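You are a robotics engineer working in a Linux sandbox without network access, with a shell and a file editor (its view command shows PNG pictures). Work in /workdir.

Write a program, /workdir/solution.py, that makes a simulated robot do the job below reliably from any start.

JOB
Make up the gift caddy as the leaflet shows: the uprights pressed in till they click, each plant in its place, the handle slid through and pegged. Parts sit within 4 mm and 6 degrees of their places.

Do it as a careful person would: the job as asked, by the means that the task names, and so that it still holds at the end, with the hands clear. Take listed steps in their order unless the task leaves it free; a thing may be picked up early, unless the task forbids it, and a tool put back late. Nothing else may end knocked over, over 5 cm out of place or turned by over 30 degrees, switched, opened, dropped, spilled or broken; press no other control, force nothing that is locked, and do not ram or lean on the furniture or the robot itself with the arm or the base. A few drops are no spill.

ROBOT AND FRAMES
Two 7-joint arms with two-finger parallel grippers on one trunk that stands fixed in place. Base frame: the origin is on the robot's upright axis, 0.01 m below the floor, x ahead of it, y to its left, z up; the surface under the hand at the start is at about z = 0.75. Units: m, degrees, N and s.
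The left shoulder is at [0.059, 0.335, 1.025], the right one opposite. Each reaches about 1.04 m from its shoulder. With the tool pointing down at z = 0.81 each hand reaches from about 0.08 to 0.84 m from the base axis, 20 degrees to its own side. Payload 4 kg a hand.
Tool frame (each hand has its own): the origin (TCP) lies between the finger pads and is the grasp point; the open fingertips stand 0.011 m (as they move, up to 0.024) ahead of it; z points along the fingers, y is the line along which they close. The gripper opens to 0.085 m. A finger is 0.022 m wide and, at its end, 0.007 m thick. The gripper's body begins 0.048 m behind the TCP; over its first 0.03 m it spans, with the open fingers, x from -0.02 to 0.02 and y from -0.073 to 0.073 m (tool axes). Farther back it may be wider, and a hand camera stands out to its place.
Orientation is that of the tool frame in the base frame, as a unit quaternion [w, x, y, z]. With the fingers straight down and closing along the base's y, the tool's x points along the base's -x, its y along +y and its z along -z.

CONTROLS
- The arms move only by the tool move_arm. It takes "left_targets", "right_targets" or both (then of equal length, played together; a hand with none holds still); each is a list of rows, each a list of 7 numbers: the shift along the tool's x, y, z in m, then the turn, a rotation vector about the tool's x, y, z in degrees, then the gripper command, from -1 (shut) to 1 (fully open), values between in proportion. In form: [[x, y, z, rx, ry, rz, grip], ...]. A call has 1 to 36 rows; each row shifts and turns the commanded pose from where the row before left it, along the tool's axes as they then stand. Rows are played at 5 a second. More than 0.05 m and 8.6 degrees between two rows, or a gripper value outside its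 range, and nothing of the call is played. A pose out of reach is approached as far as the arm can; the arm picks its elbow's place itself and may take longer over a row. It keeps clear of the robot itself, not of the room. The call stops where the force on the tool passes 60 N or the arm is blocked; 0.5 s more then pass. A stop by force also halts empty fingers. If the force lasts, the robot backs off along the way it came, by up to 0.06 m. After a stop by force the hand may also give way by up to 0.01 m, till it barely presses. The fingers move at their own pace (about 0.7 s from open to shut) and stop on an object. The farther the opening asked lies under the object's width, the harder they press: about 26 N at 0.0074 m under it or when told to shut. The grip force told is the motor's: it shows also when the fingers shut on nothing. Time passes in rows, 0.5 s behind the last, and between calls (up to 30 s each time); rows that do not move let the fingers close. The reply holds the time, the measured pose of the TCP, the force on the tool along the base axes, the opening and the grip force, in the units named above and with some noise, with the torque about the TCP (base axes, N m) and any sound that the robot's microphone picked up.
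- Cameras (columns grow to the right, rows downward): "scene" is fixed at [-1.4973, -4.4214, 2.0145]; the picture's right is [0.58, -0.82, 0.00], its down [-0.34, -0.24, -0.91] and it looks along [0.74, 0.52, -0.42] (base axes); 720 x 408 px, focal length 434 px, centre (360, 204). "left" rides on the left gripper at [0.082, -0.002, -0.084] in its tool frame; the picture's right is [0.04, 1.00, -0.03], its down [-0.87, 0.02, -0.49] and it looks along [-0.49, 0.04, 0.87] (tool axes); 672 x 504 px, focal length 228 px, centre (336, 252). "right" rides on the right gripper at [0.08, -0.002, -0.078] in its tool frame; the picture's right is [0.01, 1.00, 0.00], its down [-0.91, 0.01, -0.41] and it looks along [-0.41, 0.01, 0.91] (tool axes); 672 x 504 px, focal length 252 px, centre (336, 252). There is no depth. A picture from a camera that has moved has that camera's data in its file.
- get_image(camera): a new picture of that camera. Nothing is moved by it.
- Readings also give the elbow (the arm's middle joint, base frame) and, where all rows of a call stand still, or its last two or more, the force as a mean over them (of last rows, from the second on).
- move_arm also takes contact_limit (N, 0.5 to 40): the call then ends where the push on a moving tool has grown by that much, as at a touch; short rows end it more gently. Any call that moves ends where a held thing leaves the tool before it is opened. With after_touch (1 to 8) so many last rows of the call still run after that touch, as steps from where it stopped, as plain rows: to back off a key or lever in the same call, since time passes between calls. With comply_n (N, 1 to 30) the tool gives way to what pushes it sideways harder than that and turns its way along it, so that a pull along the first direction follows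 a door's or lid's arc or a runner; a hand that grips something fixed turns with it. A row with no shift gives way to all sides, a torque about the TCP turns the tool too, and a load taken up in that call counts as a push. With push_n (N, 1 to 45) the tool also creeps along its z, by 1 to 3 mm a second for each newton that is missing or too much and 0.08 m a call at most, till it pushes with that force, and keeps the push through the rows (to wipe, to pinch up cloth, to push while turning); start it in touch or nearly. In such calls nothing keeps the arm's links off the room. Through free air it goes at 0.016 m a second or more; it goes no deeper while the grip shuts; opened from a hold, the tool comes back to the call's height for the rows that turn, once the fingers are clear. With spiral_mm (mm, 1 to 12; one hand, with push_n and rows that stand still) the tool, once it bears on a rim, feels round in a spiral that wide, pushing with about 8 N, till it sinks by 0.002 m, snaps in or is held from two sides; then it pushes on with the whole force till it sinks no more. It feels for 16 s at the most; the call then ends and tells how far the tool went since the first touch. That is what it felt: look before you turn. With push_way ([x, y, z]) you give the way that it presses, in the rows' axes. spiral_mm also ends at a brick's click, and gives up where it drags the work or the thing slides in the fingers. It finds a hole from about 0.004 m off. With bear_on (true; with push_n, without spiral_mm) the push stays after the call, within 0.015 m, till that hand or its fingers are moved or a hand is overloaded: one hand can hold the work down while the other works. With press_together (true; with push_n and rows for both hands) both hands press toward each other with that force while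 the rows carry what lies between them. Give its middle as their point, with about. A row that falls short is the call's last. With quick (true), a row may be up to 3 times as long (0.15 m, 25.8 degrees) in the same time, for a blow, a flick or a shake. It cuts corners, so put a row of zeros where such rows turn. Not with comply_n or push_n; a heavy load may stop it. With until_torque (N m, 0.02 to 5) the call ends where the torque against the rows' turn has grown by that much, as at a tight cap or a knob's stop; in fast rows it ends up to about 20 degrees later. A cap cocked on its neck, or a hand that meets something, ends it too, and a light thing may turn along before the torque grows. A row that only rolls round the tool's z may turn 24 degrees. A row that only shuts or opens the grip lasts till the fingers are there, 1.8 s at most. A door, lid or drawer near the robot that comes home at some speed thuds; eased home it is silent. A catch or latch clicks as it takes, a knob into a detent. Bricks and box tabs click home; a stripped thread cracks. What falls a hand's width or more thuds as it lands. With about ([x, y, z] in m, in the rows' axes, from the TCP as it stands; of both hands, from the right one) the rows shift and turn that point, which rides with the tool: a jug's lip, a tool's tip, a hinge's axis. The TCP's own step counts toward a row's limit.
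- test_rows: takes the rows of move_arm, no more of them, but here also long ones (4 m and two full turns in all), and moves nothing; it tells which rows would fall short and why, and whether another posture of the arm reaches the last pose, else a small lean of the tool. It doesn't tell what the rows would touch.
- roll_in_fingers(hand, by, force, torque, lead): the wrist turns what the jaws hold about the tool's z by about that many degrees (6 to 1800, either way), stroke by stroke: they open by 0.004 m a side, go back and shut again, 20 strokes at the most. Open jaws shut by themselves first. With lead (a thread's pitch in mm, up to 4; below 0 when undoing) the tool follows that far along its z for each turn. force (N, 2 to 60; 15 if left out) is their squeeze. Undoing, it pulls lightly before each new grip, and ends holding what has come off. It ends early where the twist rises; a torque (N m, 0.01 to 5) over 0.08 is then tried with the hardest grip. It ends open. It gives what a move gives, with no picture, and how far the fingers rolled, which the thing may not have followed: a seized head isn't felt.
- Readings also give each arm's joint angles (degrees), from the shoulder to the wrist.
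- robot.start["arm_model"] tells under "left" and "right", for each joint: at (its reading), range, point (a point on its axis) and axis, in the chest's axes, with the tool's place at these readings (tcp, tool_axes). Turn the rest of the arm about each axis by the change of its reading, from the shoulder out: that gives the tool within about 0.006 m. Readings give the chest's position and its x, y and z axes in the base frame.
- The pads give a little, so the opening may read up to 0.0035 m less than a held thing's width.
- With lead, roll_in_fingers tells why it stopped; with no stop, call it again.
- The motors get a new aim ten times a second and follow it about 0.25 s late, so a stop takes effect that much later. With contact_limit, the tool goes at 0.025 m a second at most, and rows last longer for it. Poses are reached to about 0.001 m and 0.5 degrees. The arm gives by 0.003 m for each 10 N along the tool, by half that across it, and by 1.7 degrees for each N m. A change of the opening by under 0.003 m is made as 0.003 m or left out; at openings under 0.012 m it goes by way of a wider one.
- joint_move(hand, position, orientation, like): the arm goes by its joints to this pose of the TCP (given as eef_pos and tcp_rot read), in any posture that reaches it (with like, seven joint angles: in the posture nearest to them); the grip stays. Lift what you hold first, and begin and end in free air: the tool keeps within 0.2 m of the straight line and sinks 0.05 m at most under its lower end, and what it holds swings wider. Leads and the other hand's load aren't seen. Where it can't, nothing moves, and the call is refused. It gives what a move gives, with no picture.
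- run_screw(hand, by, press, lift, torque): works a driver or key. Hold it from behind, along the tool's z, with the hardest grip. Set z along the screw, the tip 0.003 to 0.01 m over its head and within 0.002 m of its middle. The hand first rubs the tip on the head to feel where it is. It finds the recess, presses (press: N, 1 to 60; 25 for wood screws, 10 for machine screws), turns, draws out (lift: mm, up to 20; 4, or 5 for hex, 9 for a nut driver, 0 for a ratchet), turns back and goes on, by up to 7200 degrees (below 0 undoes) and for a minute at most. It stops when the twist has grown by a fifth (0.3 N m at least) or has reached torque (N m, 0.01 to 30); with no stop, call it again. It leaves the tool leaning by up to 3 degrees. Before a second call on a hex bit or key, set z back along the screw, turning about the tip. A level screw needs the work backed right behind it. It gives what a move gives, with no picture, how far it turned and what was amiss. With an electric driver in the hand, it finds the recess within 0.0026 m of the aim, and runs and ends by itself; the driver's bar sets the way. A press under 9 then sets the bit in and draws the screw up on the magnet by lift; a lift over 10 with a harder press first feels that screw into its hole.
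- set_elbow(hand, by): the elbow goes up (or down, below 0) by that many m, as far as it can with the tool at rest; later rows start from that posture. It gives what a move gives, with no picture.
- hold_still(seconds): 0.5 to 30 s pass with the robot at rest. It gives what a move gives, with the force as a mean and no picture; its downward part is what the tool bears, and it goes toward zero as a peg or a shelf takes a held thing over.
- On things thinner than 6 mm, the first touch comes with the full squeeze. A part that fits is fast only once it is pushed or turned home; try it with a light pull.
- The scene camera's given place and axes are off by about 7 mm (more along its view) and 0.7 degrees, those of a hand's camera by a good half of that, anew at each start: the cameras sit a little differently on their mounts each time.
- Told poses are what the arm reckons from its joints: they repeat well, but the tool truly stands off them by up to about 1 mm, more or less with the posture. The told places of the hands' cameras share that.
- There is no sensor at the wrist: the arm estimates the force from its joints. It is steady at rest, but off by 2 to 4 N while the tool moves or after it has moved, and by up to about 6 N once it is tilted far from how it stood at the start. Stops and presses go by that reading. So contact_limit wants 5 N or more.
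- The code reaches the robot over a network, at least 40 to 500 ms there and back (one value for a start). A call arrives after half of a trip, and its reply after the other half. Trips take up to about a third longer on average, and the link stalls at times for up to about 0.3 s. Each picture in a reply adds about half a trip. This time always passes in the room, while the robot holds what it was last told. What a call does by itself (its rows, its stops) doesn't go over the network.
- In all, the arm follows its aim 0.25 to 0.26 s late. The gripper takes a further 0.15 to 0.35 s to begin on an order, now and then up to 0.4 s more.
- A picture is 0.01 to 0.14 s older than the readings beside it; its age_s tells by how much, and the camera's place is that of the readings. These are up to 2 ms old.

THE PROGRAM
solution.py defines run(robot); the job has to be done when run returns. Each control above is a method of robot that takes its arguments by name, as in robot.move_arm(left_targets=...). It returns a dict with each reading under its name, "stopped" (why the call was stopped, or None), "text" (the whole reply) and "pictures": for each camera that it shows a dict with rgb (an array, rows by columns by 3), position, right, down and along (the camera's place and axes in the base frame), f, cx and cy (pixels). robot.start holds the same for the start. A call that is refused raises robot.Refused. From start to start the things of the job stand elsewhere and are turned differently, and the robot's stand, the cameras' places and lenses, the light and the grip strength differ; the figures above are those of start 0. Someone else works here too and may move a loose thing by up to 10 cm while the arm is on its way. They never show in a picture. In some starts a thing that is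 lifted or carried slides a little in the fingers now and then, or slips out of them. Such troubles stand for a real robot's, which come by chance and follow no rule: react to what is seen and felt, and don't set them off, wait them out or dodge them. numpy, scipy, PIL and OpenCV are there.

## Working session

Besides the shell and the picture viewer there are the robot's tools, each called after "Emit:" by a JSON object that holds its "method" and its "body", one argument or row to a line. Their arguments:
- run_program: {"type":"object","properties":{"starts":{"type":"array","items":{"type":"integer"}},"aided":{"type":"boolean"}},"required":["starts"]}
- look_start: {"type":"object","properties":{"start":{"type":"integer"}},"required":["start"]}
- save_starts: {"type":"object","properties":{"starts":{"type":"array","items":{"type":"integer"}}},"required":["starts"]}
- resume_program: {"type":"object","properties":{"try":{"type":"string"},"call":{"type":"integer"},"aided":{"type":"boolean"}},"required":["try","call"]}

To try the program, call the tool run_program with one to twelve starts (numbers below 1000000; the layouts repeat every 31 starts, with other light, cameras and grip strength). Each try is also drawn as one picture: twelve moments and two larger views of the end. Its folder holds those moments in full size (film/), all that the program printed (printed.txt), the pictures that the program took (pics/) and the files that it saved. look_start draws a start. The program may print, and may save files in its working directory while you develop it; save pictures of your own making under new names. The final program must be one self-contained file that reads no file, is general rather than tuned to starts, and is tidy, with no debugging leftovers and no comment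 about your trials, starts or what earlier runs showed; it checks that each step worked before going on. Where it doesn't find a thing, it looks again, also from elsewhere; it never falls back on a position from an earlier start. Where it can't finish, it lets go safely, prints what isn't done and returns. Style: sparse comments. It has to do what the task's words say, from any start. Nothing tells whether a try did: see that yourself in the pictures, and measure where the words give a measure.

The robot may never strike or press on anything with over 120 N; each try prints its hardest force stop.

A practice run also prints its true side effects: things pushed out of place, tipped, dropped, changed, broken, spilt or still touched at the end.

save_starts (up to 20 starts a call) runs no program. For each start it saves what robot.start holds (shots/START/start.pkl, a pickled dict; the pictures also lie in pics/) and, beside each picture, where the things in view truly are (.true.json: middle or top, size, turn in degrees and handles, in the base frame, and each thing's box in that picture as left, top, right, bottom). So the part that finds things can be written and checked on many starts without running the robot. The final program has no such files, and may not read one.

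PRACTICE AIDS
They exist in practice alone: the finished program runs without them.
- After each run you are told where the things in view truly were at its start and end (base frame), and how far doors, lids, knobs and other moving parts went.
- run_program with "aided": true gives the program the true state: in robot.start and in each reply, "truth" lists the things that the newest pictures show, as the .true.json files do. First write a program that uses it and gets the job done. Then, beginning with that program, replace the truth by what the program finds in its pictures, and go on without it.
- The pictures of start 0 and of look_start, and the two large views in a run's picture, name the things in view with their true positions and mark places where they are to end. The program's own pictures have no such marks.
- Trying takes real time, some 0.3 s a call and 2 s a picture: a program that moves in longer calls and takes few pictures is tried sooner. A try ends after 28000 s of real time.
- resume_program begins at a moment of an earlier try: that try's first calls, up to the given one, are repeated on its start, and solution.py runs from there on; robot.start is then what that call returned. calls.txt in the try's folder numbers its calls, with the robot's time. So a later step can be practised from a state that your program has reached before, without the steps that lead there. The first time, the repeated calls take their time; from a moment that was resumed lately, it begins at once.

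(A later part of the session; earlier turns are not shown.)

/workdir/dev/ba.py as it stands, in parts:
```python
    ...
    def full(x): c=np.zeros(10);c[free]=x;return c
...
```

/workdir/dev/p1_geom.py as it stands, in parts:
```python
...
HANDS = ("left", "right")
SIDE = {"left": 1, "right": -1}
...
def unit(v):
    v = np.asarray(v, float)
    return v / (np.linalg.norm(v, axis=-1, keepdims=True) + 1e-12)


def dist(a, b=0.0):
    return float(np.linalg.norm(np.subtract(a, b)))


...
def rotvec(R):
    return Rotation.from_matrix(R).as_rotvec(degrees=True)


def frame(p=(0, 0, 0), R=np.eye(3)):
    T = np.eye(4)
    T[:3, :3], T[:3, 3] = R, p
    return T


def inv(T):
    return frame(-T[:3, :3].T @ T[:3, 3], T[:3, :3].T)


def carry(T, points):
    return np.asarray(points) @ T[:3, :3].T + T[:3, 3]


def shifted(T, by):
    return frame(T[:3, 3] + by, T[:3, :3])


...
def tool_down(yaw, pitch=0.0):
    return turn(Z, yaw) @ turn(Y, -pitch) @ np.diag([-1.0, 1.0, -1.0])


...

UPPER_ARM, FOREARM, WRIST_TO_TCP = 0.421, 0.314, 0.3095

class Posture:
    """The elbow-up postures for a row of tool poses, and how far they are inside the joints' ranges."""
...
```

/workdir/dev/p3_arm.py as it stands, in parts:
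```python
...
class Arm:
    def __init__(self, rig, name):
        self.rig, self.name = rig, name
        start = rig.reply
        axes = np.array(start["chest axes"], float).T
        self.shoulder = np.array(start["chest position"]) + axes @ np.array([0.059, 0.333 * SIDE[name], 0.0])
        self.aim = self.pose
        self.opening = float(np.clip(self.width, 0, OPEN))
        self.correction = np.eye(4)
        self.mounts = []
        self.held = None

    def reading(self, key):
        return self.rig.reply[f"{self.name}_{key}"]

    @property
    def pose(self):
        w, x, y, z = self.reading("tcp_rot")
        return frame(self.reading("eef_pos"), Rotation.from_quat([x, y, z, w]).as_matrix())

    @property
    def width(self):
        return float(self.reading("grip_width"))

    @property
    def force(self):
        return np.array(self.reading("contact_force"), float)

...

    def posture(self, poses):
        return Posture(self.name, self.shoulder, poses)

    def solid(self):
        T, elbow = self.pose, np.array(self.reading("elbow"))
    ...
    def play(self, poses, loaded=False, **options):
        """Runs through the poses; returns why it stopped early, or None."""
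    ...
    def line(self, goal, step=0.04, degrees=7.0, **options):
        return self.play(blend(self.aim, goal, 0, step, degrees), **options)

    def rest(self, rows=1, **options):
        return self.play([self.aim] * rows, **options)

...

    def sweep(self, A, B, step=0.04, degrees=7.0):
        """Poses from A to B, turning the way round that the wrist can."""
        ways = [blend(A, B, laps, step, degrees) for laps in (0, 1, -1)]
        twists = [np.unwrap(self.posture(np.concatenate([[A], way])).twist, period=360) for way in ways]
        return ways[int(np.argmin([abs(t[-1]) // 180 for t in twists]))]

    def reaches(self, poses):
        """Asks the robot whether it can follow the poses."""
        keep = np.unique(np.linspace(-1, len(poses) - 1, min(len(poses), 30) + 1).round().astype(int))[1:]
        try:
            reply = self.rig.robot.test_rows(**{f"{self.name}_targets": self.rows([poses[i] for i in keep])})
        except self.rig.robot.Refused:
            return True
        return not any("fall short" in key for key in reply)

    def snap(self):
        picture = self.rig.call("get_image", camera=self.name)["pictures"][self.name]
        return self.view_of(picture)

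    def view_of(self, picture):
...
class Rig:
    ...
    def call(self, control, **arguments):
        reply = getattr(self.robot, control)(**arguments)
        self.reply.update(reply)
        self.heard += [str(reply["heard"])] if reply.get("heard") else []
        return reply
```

View /workdir/pics/m1.png

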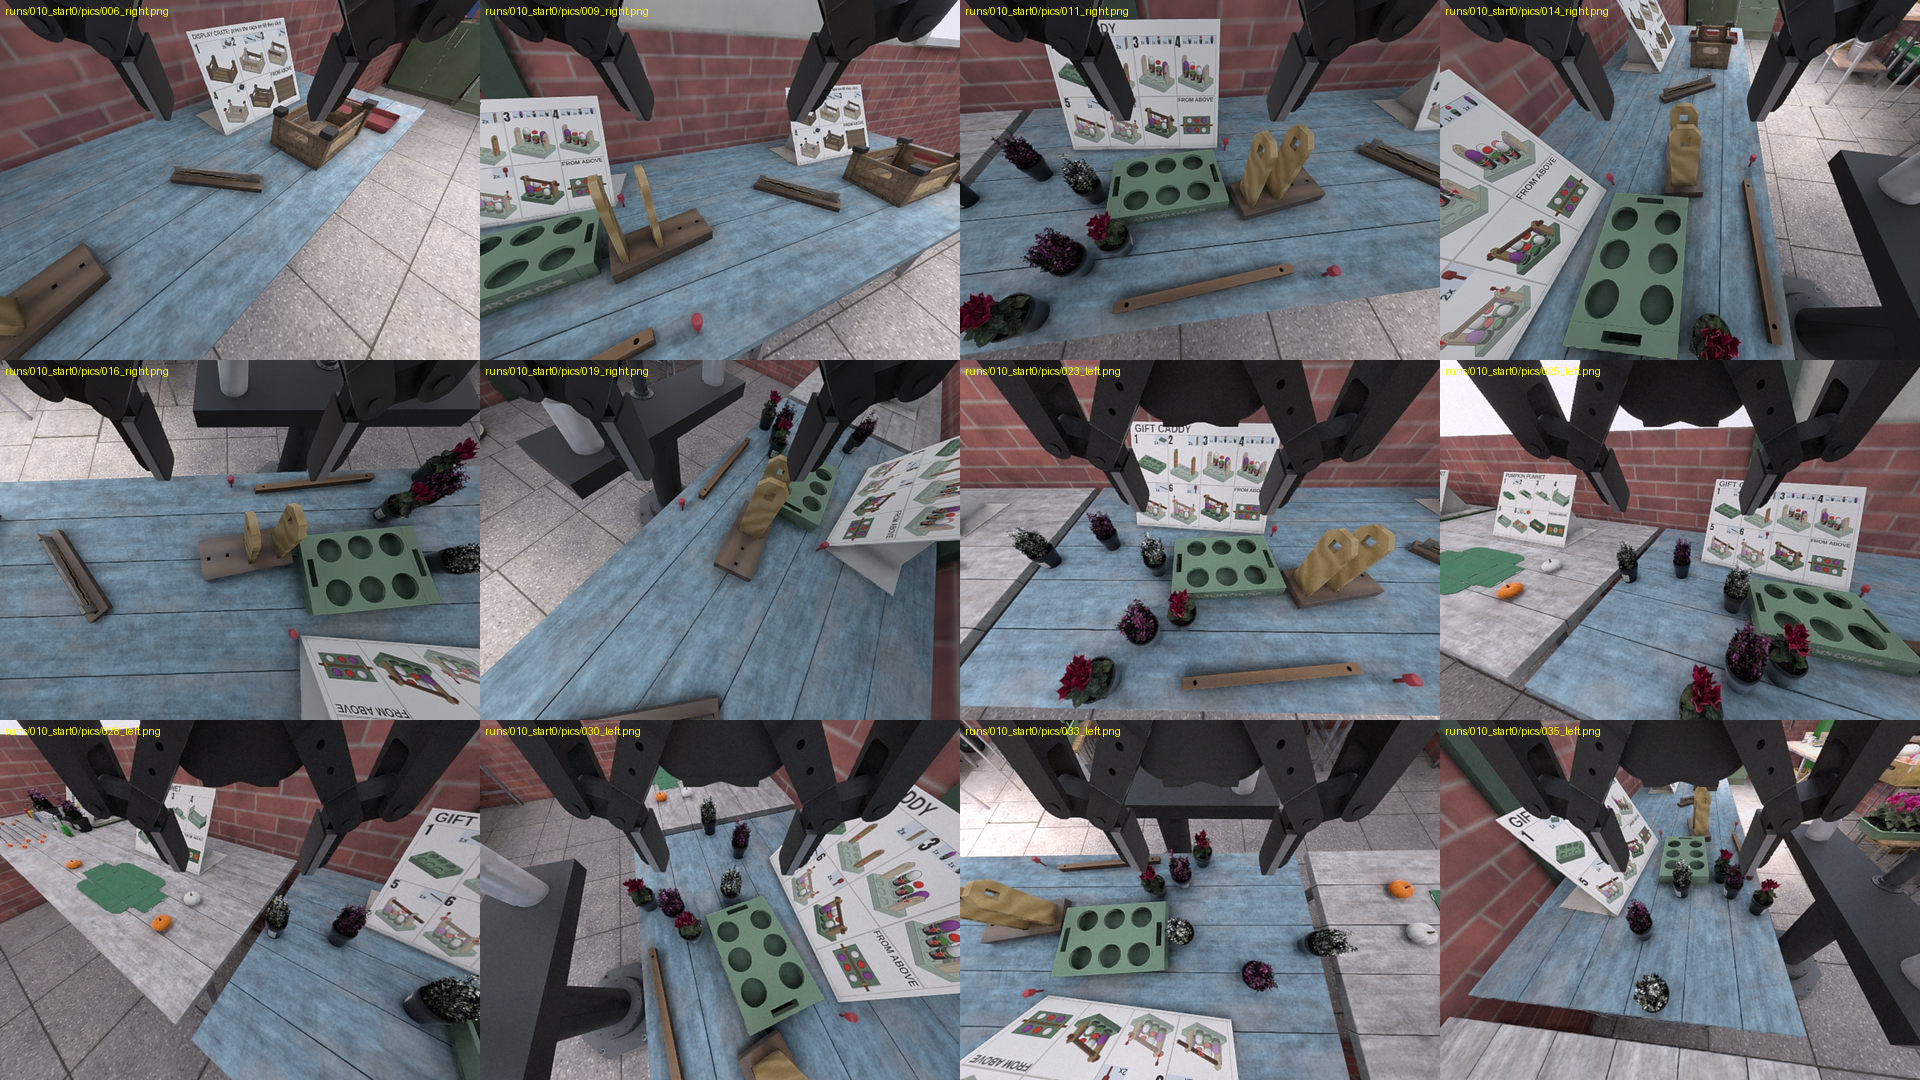

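```bash
cd /workdir; cat > dev/e7.py <<'E'
def swivel(a):
    W=carry(a.pose,(0,0,-WRIST_TO_TCP)); u=unit(W-a.shoulder); up=unit(Z-u*u[2]); e=np.array(a.reading('elbow'))-a.shoulder
    return np.degrees(np.arctan2(e@np.cross(up,u)*SIDE[a.name],e@up))
def run(robot):
    rig=Rig(robot)
    def go(a,x,y,z,yaw,pitch,rest=0):
        T=frame((x,y,z),tool_down(yaw,pitch)); way=a.sweep(a.aim,T)
        why=a.play(np.concatenate([way,[T]])); P=a.posture(T)
        print(a.name[0],(x,y,z,yaw,pitch),'sw %.0f bend %.0f tw %.0f sp %.3f'%(swivel(a),P.bend[0],P.twist[0],P.span[0]),np.round(a.reading('joint angles')).astype(int).tolist(),(why or '')[60:150])
        if rest:
            a.rest(15); print('   rest sw %.0f'%swivel(a))
    a=rig.arms['left']; go(a,0.3,0.7,1.05,110,0)
    a=rig.arms['right']
    for p in [(0.47,-0.60,1.08,-40,18),(0.44,-0.36,1.08,-20,34,1),(0.50,-0.10,1.08,-5,14),(0.60,-0.06,1.09,-80,12,1),(0.65,-0.30,1.10,180,-8,1),(0.6,-0.3,1.0,180,0),(0.6,0.1,1.05,180,-20),(0.7,0.1,1.02,210,-40),(0.6,-0.3,1.05,180,-60),(0.6,-0.3,1.05,-90,60),(0.6,-0.3,1.05,-90,-60),(0.6,-0.6,1.05,-90,-60),(0.6,-0.3,1.05,-90,0),(0.3,-0.4,0.92,-90,0),(0.22,-0.4,0.92,-90,0),(0.3,-0.4,0.92,180,-30),(0.5,-0.3,1.05,-90,0)]:
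        go(a,*p)
    r=rig.call('set_elbow',hand='right',by=0.2); print('elbow up',swivel(a),a.reading('joint angles'))
    r=rig.call('set_elbow',hand='right',by=-0.03); print('elbow dn',swivel(a),a.reading('joint angles'))
    T=frame((0.6,-0.3,1.1),tool_down(180,0)); q=Rotation.from_matrix(T[:3,:3]).as_quat()
    r=rig.call('joint_move',hand='right',position=[0.6,-0.3,1.1],orientation=[float(v) for v in q[[3,0,1,2]]],like=[0,30,0,80,0,80,0]); print('jm',swivel(a),a.reading('joint angles'),r['text'][-300:])
    print('.'*1500)
E
cat dev/p1_geom.py dev/p3_arm.py dev/e7.py > solution.py
```

```text
(no output)
```

Emit:
{"method": "run_program", "body": {
  "starts": [0],
  "aided": true
}}

```text
start 0: the program ran to its end; ended at 76 s after 24 calls; force stops 0; side effects: none; picture: runs/011_start0/film.png
truly, at the start (base frame, m): plant caddy middle [0.673, -0.03, 0.771], turned 96.0 degrees; mini heather middle [0.742, 0.311, 0.822], turned 46.0 degrees; mini cyclamen middle [0.424, 0.185, 0.811], turned -143.0 degrees; mini heather middle [0.659, 0.146, 0.819], turned 153.0 degrees; mini heather middle [0.671, 0.461, 0.819], turned -86.0 degrees; mini cyclamen middle [0.532, 0.06, 0.811], turned 18.0 degrees; mini heather middle [0.499, 0.13, 0.822], turned 113.0 degrees; handle peg middle [0.45, -0.329, 0.772], turned -77.0 degrees; handle peg middle [0.806, -0.195, 0.772], turned 1.0 degrees; handle bar middle [0.445, -0.108, 0.76], turned -83.0 degrees; handle upright middle [0.621, -0.217, 0.851], turned 102.0 degrees; handle upright middle [0.635, -0.283, 0.851], turned 102.0 degrees; parts holder middle [0.637, -0.293, 0.763], turned -78.0 degrees
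truly, at the end (base frame, m): plant caddy middle [0.673, -0.03, 0.771], turned 96.0 degrees; mini heather middle [0.742, 0.311, 0.822], turned 46.0 degrees; mini cyclamen middle [0.424, 0.185, 0.811], turned -143.0 degrees; mini heather middle [0.659, 0.146, 0.819], turned 153.0 degrees; mini heather middle [0.671, 0.461, 0.819], turned -86.0 degrees; mini cyclamen middle [0.532, 0.06, 0.811], turned 18.0 degrees; mini heather middle [0.499, 0.13, 0.822], turned 113.0 degrees; handle peg middle [0.45, -0.329, 0.772], turned -77.0 degrees; handle peg middle [0.806, -0.195, 0.772], turned 1.0 degrees; handle bar middle [0.445, -0.108, 0.76], turned -83.0 degrees; handle upright middle [0.621, -0.217, 0.851], turned 102.0 degrees; handle upright middle [0.635, -0.283, 0.851], turned 102.0 degrees; parts holder middle [0.637, -0.293, 0.763], turned -78.0 degrees; baby pumpkin middle [0.507, 0.74, 0.769], turned 117.0 degrees; card punnet right inner wall middle [0.55, 0.859, 0.751], turned to -0.0 degrees (shut 90.0, open 0.0); baby pumpkin middle [0.629, 0.744, 0.771], turned -9.0 degrees
truly, parts that move: card punnet right inner wall turns from 90 (shut) to 0 (open) degrees: -0 at the start, -0 to -0 on the way, -0 at the end
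118] 
r (0.3, -0.4, 0.92, -90, 0) sw -39 bend 49 tw -84 sp 0.323 [-128, -28, -83, 129, -33, 59, 154] 
r (0.22, -0.4, 0.92, -90, 0) sw -30 bend 49 tw -91 sp 0.269 [-108, -21, -60, 139, -23, 54, 154] 
r (0.3, -0.4, 0.92, 180, -30) sw -47 bend 12 tw -45 sp 0.196 [-121, -32, -52, 145, -48, 61, 138] ow 9 (row 9: joint 4 at its end (1 is at the shoulder); short by 0.005 m and 7.0 degrees)
r (0.5, -0.3, 1.05, -90, 0) sw -58 bend 80 tw -73 sp 0.554 [-133, -42, -91, 82, -42, 95, 127] 
elbow up -12.681077390304228 [-163.0, -19.5, -156.6, 82.9, -7.8, 79.0, 96.8]
elbow dn -33.02096729575935 [-140.9, -27.7, -119.0, 82.1, -24.2, 84.1, 111.6]
jm -8.06913402175849 [9.8, 32.8, 14.8, 52.1, -8.0, 95.9, 1.9] , 0.9, 0.1]
right_wrist_torque: [-0.08, 0.06, -0.02]
right_grip_width: 0.0852
right_grip_force: 0.0
right_joint angles: [9.8, 32.8, 14.8, 52.1, -8.0, 95.9, 1.9]
right_elbow: [0.2871, -0.2971, 1.378]
chest position: [0.0, 0.0001, 1.0249]
chest axes: [[1.0, 0.0, 0.0], [0.0, 1.0, 0.0], [0.0, 0.0, 1.0]]
.........................................................................................................................................................................................................................................................................................................................................................................................................................................................................................................................................................................................................................................................................................................................................................................................................................................................................................................................................................................................................................................................................................................................................................................................................................................................................................................................................................................................................................................................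...................................................................................................
```

```bash
cd /workdir; D=$(ls -d runs/* | tail -1); grep -v '^\.\.\.' $D/printed.txt | cut -c1-250
```

```text
l (0.3, 0.7, 1.05, 110, 0) sw 3 bend 79 tw 114 sp 0.552 [-60, 19, -5, 83, 2, 78, 126] 
r (0.47, -0.6, 1.08, -40, 18) sw 23 bend 63 tw -156 sp 0.528 [-73, 21, -58, 88, 26, 65, 152] 
r (0.44, -0.36, 1.08, -20, 34) sw -21 bend 51 tw -120 sp 0.382 [-54, -16, -45, 118, -5, 40, 169] 
   rest sw -20
r (0.5, -0.1, 1.08, -5, 14) sw -33 bend 74 tw -128 sp 0.564 [-111, -27, -118, 80, -20, 74, 166] 
r (0.6, -0.06, 1.09, -80, 12) sw -63 bend 116 tw -70 sp 0.727 [-141, -55, -115, 18, -42, 117, 86] 
   rest sw -63
r (0.65, -0.3, 1.1, 180, -8) sw -64 bend 89 tw 11 sp 0.668 [-153, -47, -102, 49, -53, 102, 24] 
   rest sw -64
r (0.6, -0.3, 1.0, 180, 0) sw -61 bend 79 tw 14 sp 0.612 [-147, -51, -102, 67, -50, 95, 32] 
r (0.6, 0.1, 1.05, 180, -20) sw -75 bend 82 tw 52 sp 0.690 [-118, -59, -96, 40, -58, 91, -19] 
r (0.7, 0.1, 1.02, 210, -40) sw -62 bend 37 tw 26 sp 0.620 [-118, -57, -105, 65, -75, 58, 34] 
r (0.6, -0.3, 1.05, 180, -60) sw -49 bend 28 tw 132 sp 0.328 [-114, -38, -87, 128, -117, 45, 100] 
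r (0.6, -0.3, 1.05, -90, 60) sw -82 bend 112 tw -54 sp 0.645 [-127, -71, -90, 58, -14, 90, 102] 
r (0.6, -0.3, 1.05, -90, -60) sw -47 bend 90 tw -114 sp 0.617 [-175, -49, -120, 65, -74, 118, 130] ow 17 (row 17: joint 1, 6 at its end (1 is at the shoulder); short by 0.001 m and 6.0 degr
r (0.6, -0.6, 1.05, -90, -60) sw -48 bend 134 tw -103 sp 0.782 [-175, -49, -120, 65, -74, 117, 130] ow 1 (row 1: joint 1, 6 at its end (1 is at the shoulder); short by 0.036 m and 2.0 degree
r (0.6, -0.3, 1.05, -90, 0) sw -60 bend 88 tw -77 sp 0.637 [-149, -48, -104, 60, -47, 101, 118] 
r (0.3, -0.4, 0.92, -90, 0) sw -39 bend 49 tw -84 sp 0.323 [-128, -28, -83, 129, -33, 59, 154] 
r (0.22, -0.4, 0.92, -90, 0) sw -30 bend 49 tw -91 sp 0.269 [-108, -21, -60, 139, -23, 54, 154] 
r (0.3, -0.4, 0.92, 180, -30) sw -47 bend 12 tw -45 sp 0.196 [-121, -32, -52, 145, -48, 61, 138] ow 9 (row 9: joint 4 at its end (1 is at the shoulder); short by 0.005 m and 7.0 degrees)
r (0.5, -0.3, 1.05, -90, 0) sw -58 bend 80 tw -73 sp 0.554 [-133, -42, -91, 82, -42, 95, 127] 
elbow up -12.681077390304228 [-163.0, -19.5, -156.6, 82.9, -7.8, 79.0, 96.8]
elbow dn -33.02096729575935 [-140.9, -27.7, -119.0, 82.1, -24.2, 84.1, 111.6]
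jm -8.06913402175849 [9.8, 32.8, 14.8, 52.1, -8.0, 95.9, 1.9] , 0.9, 0.1]
right_wrist_torque: [-0.08, 0.06, -0.02]
right_grip_width: 0.0852
right_grip_force: 0.0
right_joint angles: [9.8, 32.8, 14.8, 52.1, -8.0, 95.9, 1.9]
right_elbow: [0.2871, -0.2971, 1.378]
chest position: [0.0, 0.0001, 1.0249]
chest axes: [[1.0, 0.0, 0.0], [0.0, 1.0, 0.0], [0.0, 0.0, 1.0]]
```

```bash
cd /workdir
python3 - <<'E'
s=open('dev/p1_geom.py').read()
i=s.index('UPPER_ARM, FOREARM'); 
s=s[:i]+'''UPPER_ARM, FOREARM, WRIST_TO_TCP = 0.420, 0.3135, 0.3095
JOINT_LOW = np.array([-175, -126, -175, 12, -175, -117, -175.0])
JOINT_HIGH = np.array([175, 126, 175, 145, 175, 117, 175.0])
FLANGE = np.diag([-1.0, -1.0, 1.0])


def zyz(a, b, c):
    angles = np.stack(np.broadcast_arrays(a, b, c), -1)
    return Rotation.from_euler("ZYZ", angles.reshape(-1, 3), degrees=True).as_matrix().reshape(angles.shape + (3,))


def zyz_angles(R, branch):
    a = np.arctan2(branch * R[..., 1, 2], branch * R[..., 0, 2])
    c = np.arctan2(branch * R[..., 2, 1], -branch * R[..., 2, 0])
    return np.degrees(a), branch * np.degrees(np.arccos(np.clip(R[..., 2, 2], -1, 1))), np.degrees(c)


class Chain:
    """An arm as a ball shoulder, an elbow and a ball wrist. A style is (elbow swivel, shoulder branch, wrist branch)."""
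    STYLES = np.array(list(itertools.product((-35, -20, -5, 10, 25, 40, 55, 70), (1, -1), (1, -1))), float)

    def __init__(self, side, shoulder):
        self.side, self.shoulder = side, shoulder

    def forward(self, q):
        """Tool poses, elbows and wrists."""
        q, s = np.moveaxis(np.asarray(q, float), -1, 0), self.side
        upper = zyz(-s * q[0], q[1], s * q[2])
        fore = upper @ zyz(0.0, q[3], 0.0)
        R = fore @ zyz(s * q[4], q[5], s * q[6]) @ FLANGE
        elbow = self.shoulder + UPPER_ARM * upper[..., 2]
        wrist = elbow + FOREARM * fore[..., 2]
        T = np.zeros(R.shape[:-2] + (4, 4))
        T[..., :3, :3], T[..., :3, 3], T[..., 3, 3] = R, wrist + WRIST_TO_TCP * R[..., 2], 1
        return T, elbow, wrist

    def inverse(self, T, style):
        """Joint angles; the elbow's is zero where the pose is out of reach."""
        reach = T[..., :3, 3] - WRIST_TO_TCP * T[..., :3, 2] - self.shoulder
        d = np.clip(np.linalg.norm(reach, axis=-1, keepdims=True), 0.12, UPPER_ARM + FOREARM - 1e-6)
        u, swivel = unit(reach), np.radians(style[..., :1])
        up = unit(Z - u * u[..., 2:])
        out = np.cos(swivel) * up + np.sin(swivel) * self.side * np.cross(up, u)
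        along = (UPPER_ARM ** 2 - FOREARM ** 2 + d ** 2) / (2 * d)
        z = (u * along + out * np.sqrt(np.maximum(UPPER_ARM ** 2 - along ** 2, 0))) / UPPER_ARM
        y = np.cross(out, u)
        upper = np.stack([np.cross(y, z), y, z], -1)
        j4 = np.degrees(np.arccos((d[..., 0] ** 2 - UPPER_ARM ** 2 - FOREARM ** 2) / (2 * UPPER_ARM * FOREARM)))
        j1, j2, j3 = zyz_angles(upper, style[..., 1])
        fore = upper @ zyz(0.0, j4, 0.0)
        j5, j6, j7 = zyz_angles(np.swapaxes(fore, -1, -2) @ T[..., :3, :3] @ FLANGE, style[..., 2])
        s = self.side
        return np.stack(np.broadcast_arrays(-s * j1, j2, s * j3, j4, s * j5, j6, s * j7), -1)

    def ease(self, q):
        """1 for a posture well clear of the joints' ends and of lock-ups, below 0 for one that won't do."""
        room = (np.minimum(q - JOINT_LOW, JOINT_HIGH - q) - (10, 5, 10, 6, 10, 4, 10)) / (25, 20, 25, 20, 25, 12, 25)
        locks = (np.abs(q[..., [1, 5]]) - 10) / 14
        return np.minimum(np.minimum(room.min(-1), locks.min(-1)), 1.0)

    def styles(self, poses):
        """For each style: the joint angles along the poses, and what holding that style is worth."""
        q = self.inverse(np.reshape(poses, (1, -1, 4, 4)), self.STYLES[:, None])
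        ease = self.ease(q).min(1)
        ease[np.abs(np.diff(q, axis=1)).max((1, 2), initial=0) > 60] = -1
        worth = ease - np.abs(self.STYLES[:, 0] - 10) / 120 - np.abs(q[:, 0, [0, 2, 4]]).sum(1) / 700 + 2
        return q, np.where(ease > 0, worth, -1.0)

    def balls(self, elbow, wrist):
        t = np.linspace(0, 1, 7)[:, None]
        elbow, wrist = elbow[..., None, :], wrist[..., None, :]
        points = np.concatenate([wrist + t * (elbow - wrist), elbow + t[1:5] * (self.shoulder - elbow)], axis=-2)
        return points, np.full(11, 0.056)


def blend(A, B, step=0.04, degrees=7.0):
    """Poses on the straight way from A (left out) to B."""
    spin = rotvec(A[:3, :3].T @ B[:3, :3])
    n = int(max(dist(A[:3, 3], B[:3, 3]) / step, dist(spin) / degrees)) + 1
    t = np.arange(1, n + 1)[:, None] / n
    poses = np.tile(np.eye(4), (n, 1, 1))
    poses[:, :3, :3] = A[:3, :3] @ Rotation.from_rotvec(t * spin, degrees=True).as_matrix()
    poses[:, :3, 3] = A[:3, 3] + t * (B[:3, 3] - A[:3, 3])
    return poses
'''
open('dev/p1_geom.py','w').write(s)
s=open('dev/p3_arm.py').read()
s=s.replace('''        self.aim = self.pose
        self.opening''','''        self.chain = Chain(SIDE[name], self.shoulder)
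        self.aim = self.pose
        self.opening''')
s=s.replace('''    def posture(self, poses):
        return Posture(self.name, self.shoulder, poses)

''','''    @property
    def joints(self):
        return np.array(self.reading("joint angles"), float)

''')
s=s.replace("blend(self.aim, goal, 0, step, degrees)","blend(self.aim, goal, step, degrees)")
i=s.index('    def sweep'); j=s.index('    def reaches')
s=s[:i]+'''    def swing_to(self, goal, joints):
        """Goes by the joints; returns why it didn't get there, or None."""
        x, y, z, w = Rotation.from_matrix(goal[:3, :3]).as_quat()
        try:
            reply = self.rig.call("joint_move", hand=self.name, position=[float(v) for v in goal[:3, 3]],
                                  orientation=[float(v) for v in (w, x, y, z)], like=[float(v) for v in joints])
        except self.rig.robot.Refused as refusal:
            return f"refused: {refusal}"
        off = inv(goal) @ self.pose
        arrived = not reply["stopped"] and dist(off[:3, 3]) < 0.004 and dist(rotvec(off[:3, :3])) < 2
        self.aim = goal if arrived else self.pose
        return reply["stopped"]

'''+s[j:]
open('dev/p3_arm.py','w').write(s)
E
cat > dev/e6.py <<'E'
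import pickle,time
class View:
    def __init__(s,hand,picture,told,corr,tool,blind):
        s.d=dict(hand=hand,picture=picture,told=told,tool=tool,blind=vars(blind))
SURVEY={'right':[(0.50,-0.10,1.08,-5,14),(0.45,-0.30,1.08,-5,30),(0.58,-0.12,1.09,-80,5),(0.65,-0.25,1.10,180,-6),(0.62,-0.52,1.10,170,0),(0.58,-0.60,1.09,80,8),(0.46,-0.56,1.08,10,8)],
        'left':[(0.48,0.34,1.08,-15,10),(0.45,0.14,1.08,0,30),(0.52,-0.02,1.08,5,10),(0.58,0.04,1.10,75,12),(0.65,0.16,1.10,180,-6),(0.60,0.42,1.09,275,5)]}
def run(robot):
    rig=Rig(robot); out=[]; truth={}
    def tr():
        for t in rig.reply.get('truth',[]): truth[(t['name'],tuple(t['centre']))]=t
    for h in HANDS: rig.arms[h].view_of(robot.start['pictures'][h])
    def go(a,T):
        q,w=a.chain.styles(T); q=q[:,0]; k=np.argmax(np.where(w>0,w-np.abs(q-a.joints).max(1)/400,-9)); t0=rig.reply['time_s']; q0=a.joints
        why=a.swing_to(T,q[k]); e=inv(T)@a.pose
        print(a.name[0],why,'w %.1f'%w[k],a.chain.STYLES[k],np.round(q[k]).astype(int),np.round(a.joints-q[k]).astype(int),'dq %.0f t %.1f'%(np.abs(q0-a.joints).max(),rig.reply['time_s']-t0),'err %.1f %.2f'%(dist(e[:3,3])*1000,dist(rotvec(e[:3,:3]))))
        a.line(T); a.rest()
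    def park(a): go(a,frame((0.28,0.72*SIDE[a.name],1.10),tool_down(130*SIDE[a.name])))
    for h in HANDS:
        a=rig.arms[h]; a.line(shifted(a.aim,Z*(1.1-a.aim[2,3])))
    park(rig.arms['left'])
    for h in ('right','left'):
        a=rig.arms[h]
        for x,y,z,yaw,pitch in SURVEY[h]:
            go(a,frame((x,y,z),tool_down(yaw,pitch)))
            out.append(a.snap().d); tr()
        park(a)
    pickle.dump(dict(views=out,truth=list(truth.values())),open('survey.pkl','wb'))
E
cat dev/p1_geom.py dev/p3_arm.py dev/e6.py > solution.py; python3 - <<'E'
exec(open('/workdir/solution.py').read())
c=Chain(1,np.array([0.059,0.333,1.025])); q=np.array([-10.7,26.4,-41.9,79.1,17.5,80.9,149.1]); T,e,w=c.forward(q); print(T.round(3),e)
c=Chain(-1,np.array([0.059,-0.333,1.025])); q=np.array([-27.4,29.8,-65.2,80.2,26.9,86.6,143.7]); T,e,w=c.forward(q); print(T.round(3),e)
Q,w=c.styles(T); print(np.abs(c.forward(Q[:,0])[0]-T).max(), Q[np.argmax(w)].round(), w.max())
E
```

```text
[[-1.000e+00 -0.000e+00  2.000e-03  5.090e-01]
 [-0.000e+00  1.000e+00 -1.000e-03  2.080e-01]
 [-2.000e-03 -1.000e-03 -1.000e+00  1.043e+00]
 [ 0.000e+00  0.000e+00  0.000e+00  1.000e+00]] [0.24249977 0.36767264 1.40119894]
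[[-1.000e+00  1.000e-03  2.000e-03  4.970e-01]
 [ 1.000e-03  1.000e+00  0.000e+00 -2.440e-01]
 [-2.000e-03  0.000e+00 -1.000e+00  1.062e+00]
 [ 0.000e+00  0.000e+00  0.000e+00  1.000e+00]] [ 0.24431287 -0.42905707  1.38946149]
2.41657865593381e-12 [[-29.  32. -71.  80.  31.  88. 140.]] 2.54776713961417
```

Emit:
{"method": "run_program", "body": {
  "starts": [0],
  "aided": true
}}

```text
start 0: the program ran to its end; ended at 140 s after 63 calls; force stops 0; side effects: none; picture: runs/012_start0/film.png
truly, at the start (base frame, m): plant caddy middle [0.673, -0.03, 0.771], turned 96.0 degrees; mini heather middle [0.742, 0.311, 0.822], turned 46.0 degrees; mini cyclamen middle [0.424, 0.185, 0.811], turned -143.0 degrees; mini heather middle [0.659, 0.146, 0.819], turned 153.0 degrees; mini heather middle [0.671, 0.461, 0.819], turned -86.0 degrees; mini cyclamen middle [0.532, 0.06, 0.811], turned 18.0 degrees; mini heather middle [0.499, 0.13, 0.822], turned 113.0 degrees; handle peg middle [0.45, -0.329, 0.772], turned -77.0 degrees; handle peg middle [0.806, -0.195, 0.772], turned 1.0 degrees; handle bar middle [0.445, -0.108, 0.76], turned -83.0 degrees; handle upright middle [0.621, -0.217, 0.851], turned 102.0 degrees; handle upright middle [0.635, -0.283, 0.851], turned 102.0 degrees; parts holder middle [0.637, -0.293, 0.763], turned -78.0 degrees
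truly, at the end (base frame, m): plant caddy middle [0.673, -0.03, 0.771], turned 96.0 degrees; mini heather middle [0.742, 0.311, 0.822], turned 46.0 degrees; mini cyclamen middle [0.424, 0.185, 0.811], turned -143.0 degrees; mini heather middle [0.659, 0.146, 0.819], turned 153.0 degrees; mini heather middle [0.671, 0.461, 0.819], turned -86.0 degrees; mini cyclamen middle [0.532, 0.06, 0.811], turned 18.0 degrees; mini heather middle [0.499, 0.13, 0.822], turned 113.0 degrees; handle peg middle [0.45, -0.329, 0.772], turned -77.0 degrees; handle peg middle [0.806, -0.195, 0.772], turned 1.0 degrees; handle bar middle [0.445, -0.108, 0.76], turned -83.0 degrees; handle upright middle [0.621, -0.217, 0.851], turned 102.0 degrees; handle upright middle [0.635, -0.283, 0.851], turned 102.0 degrees; corner cap middle [0.55, -0.953, 0.866], turned -88.0 degrees
truly, parts that move: card punnet right front ear turns from 90 (shut) to 0 (open) degrees: 0 at the start, 0 to 0 on the way, 0 at the end
l None w 2.6 [25.  1.  1.] [-92  24 -52  74  19  90  93] [ 2  1  4 -1 -1 -1  2] dq 80 t 4.5 err 0.3 0.38
r None w 2.8 [25.  1.  1.] [ -1  24 -54  81  31  77 122] [ 1  1  1 -1  0  0  0] dq 26 t 2.0 err 0.5 0.33
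r None w 2.4 [40.  1.  1.] [ -80   27 -122  115   50   64  118] [ 4  2  5 -1  3  0  0] dq 75 t 4.6 err 0.2 0.18
r None w 2.9 [10.  1.  1.] [ 20  38 -14  44  13 100  72] [-1  0  0  1  0  0  0] dq 103 t 5.9 err 0.6 0.21
r None w 3.0 [10.  1.  1.] [  3  38 -14  44  10  93 -13] [ 0  0  2  1 -1 -1  1] dq 84 t 5.6 err 0.5 0.33
r None w 2.6 [10.  1.  1.] [-22  44 -12  32   9 105   5] [ 0  0  1  0 -1  0  1] dq 26 t 2.4 err 0.7 0.33
r None w 2.5 [10.  1.  1.] [-34  45 -12  32   1 106 -74] [0 0 0 0 0 0 0] dq 80 t 5.4 err 0.5 0.19
r None w 2.4 [-20.   1.   1.] [  -1   21   47   81  -22   80 -121] [ 0 -2 -1  1  2 -1  0] dq 59 t 4.0 err 0.7 0.18
r None w 2.6 [25.  1.  1.] [-92  24 -51  74  19  90  93] [ 3  1  4 -1 -1  0  1] dq 216 t 12.1 err 0.5 0.27
l None w 2.4 [-35.   1.   1.] [  54   24   84   92  -32   79 -133] [ 4 -3  3  2  3 -1 -1] dq 229 t 12.3 err 0.5 0.19
l None w 2.4 [40.  1. -1.] [ -34   27 -103  107 -123  -75  -82] [ 2 -2  6 -1 -1  4  2] dq 184 t 10.4 err 0.9 0.29
l None w 2.9 [10.  1.  1.] [ 34  34 -15  56  16  86 128] [0 0 0 1 0 0 0] dq 208 t 12.2 err 0.7 0.07
l None w -1.0 [-35.   1.   1.] [ 41  52  38  19 -19 115  82] [ 0 -3 -6  4  6 -2  0] dq 48 t 3.6 err 0.8 0.12
l None w 2.8 [10.  1.  1.] [ 13  42 -13  36  11  97 -20] [ 1 -1  4  1 -2 -1  1] dq 101 t 6.4 err 0.8 0.37
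l None w 2.9 [10.  1.  1.] [-18  35 -14  50   3  96 -88] [0 0 0 0 0 0 1] dq 68 t 4.7 err 0.4 0.24
l None w 2.6 [25.  1.  1.] [-92  24 -52  74  19  90  93] [ 2  1  3 -2  0  0  1] dq 182 t 10.4 err 0.3 0.36
```

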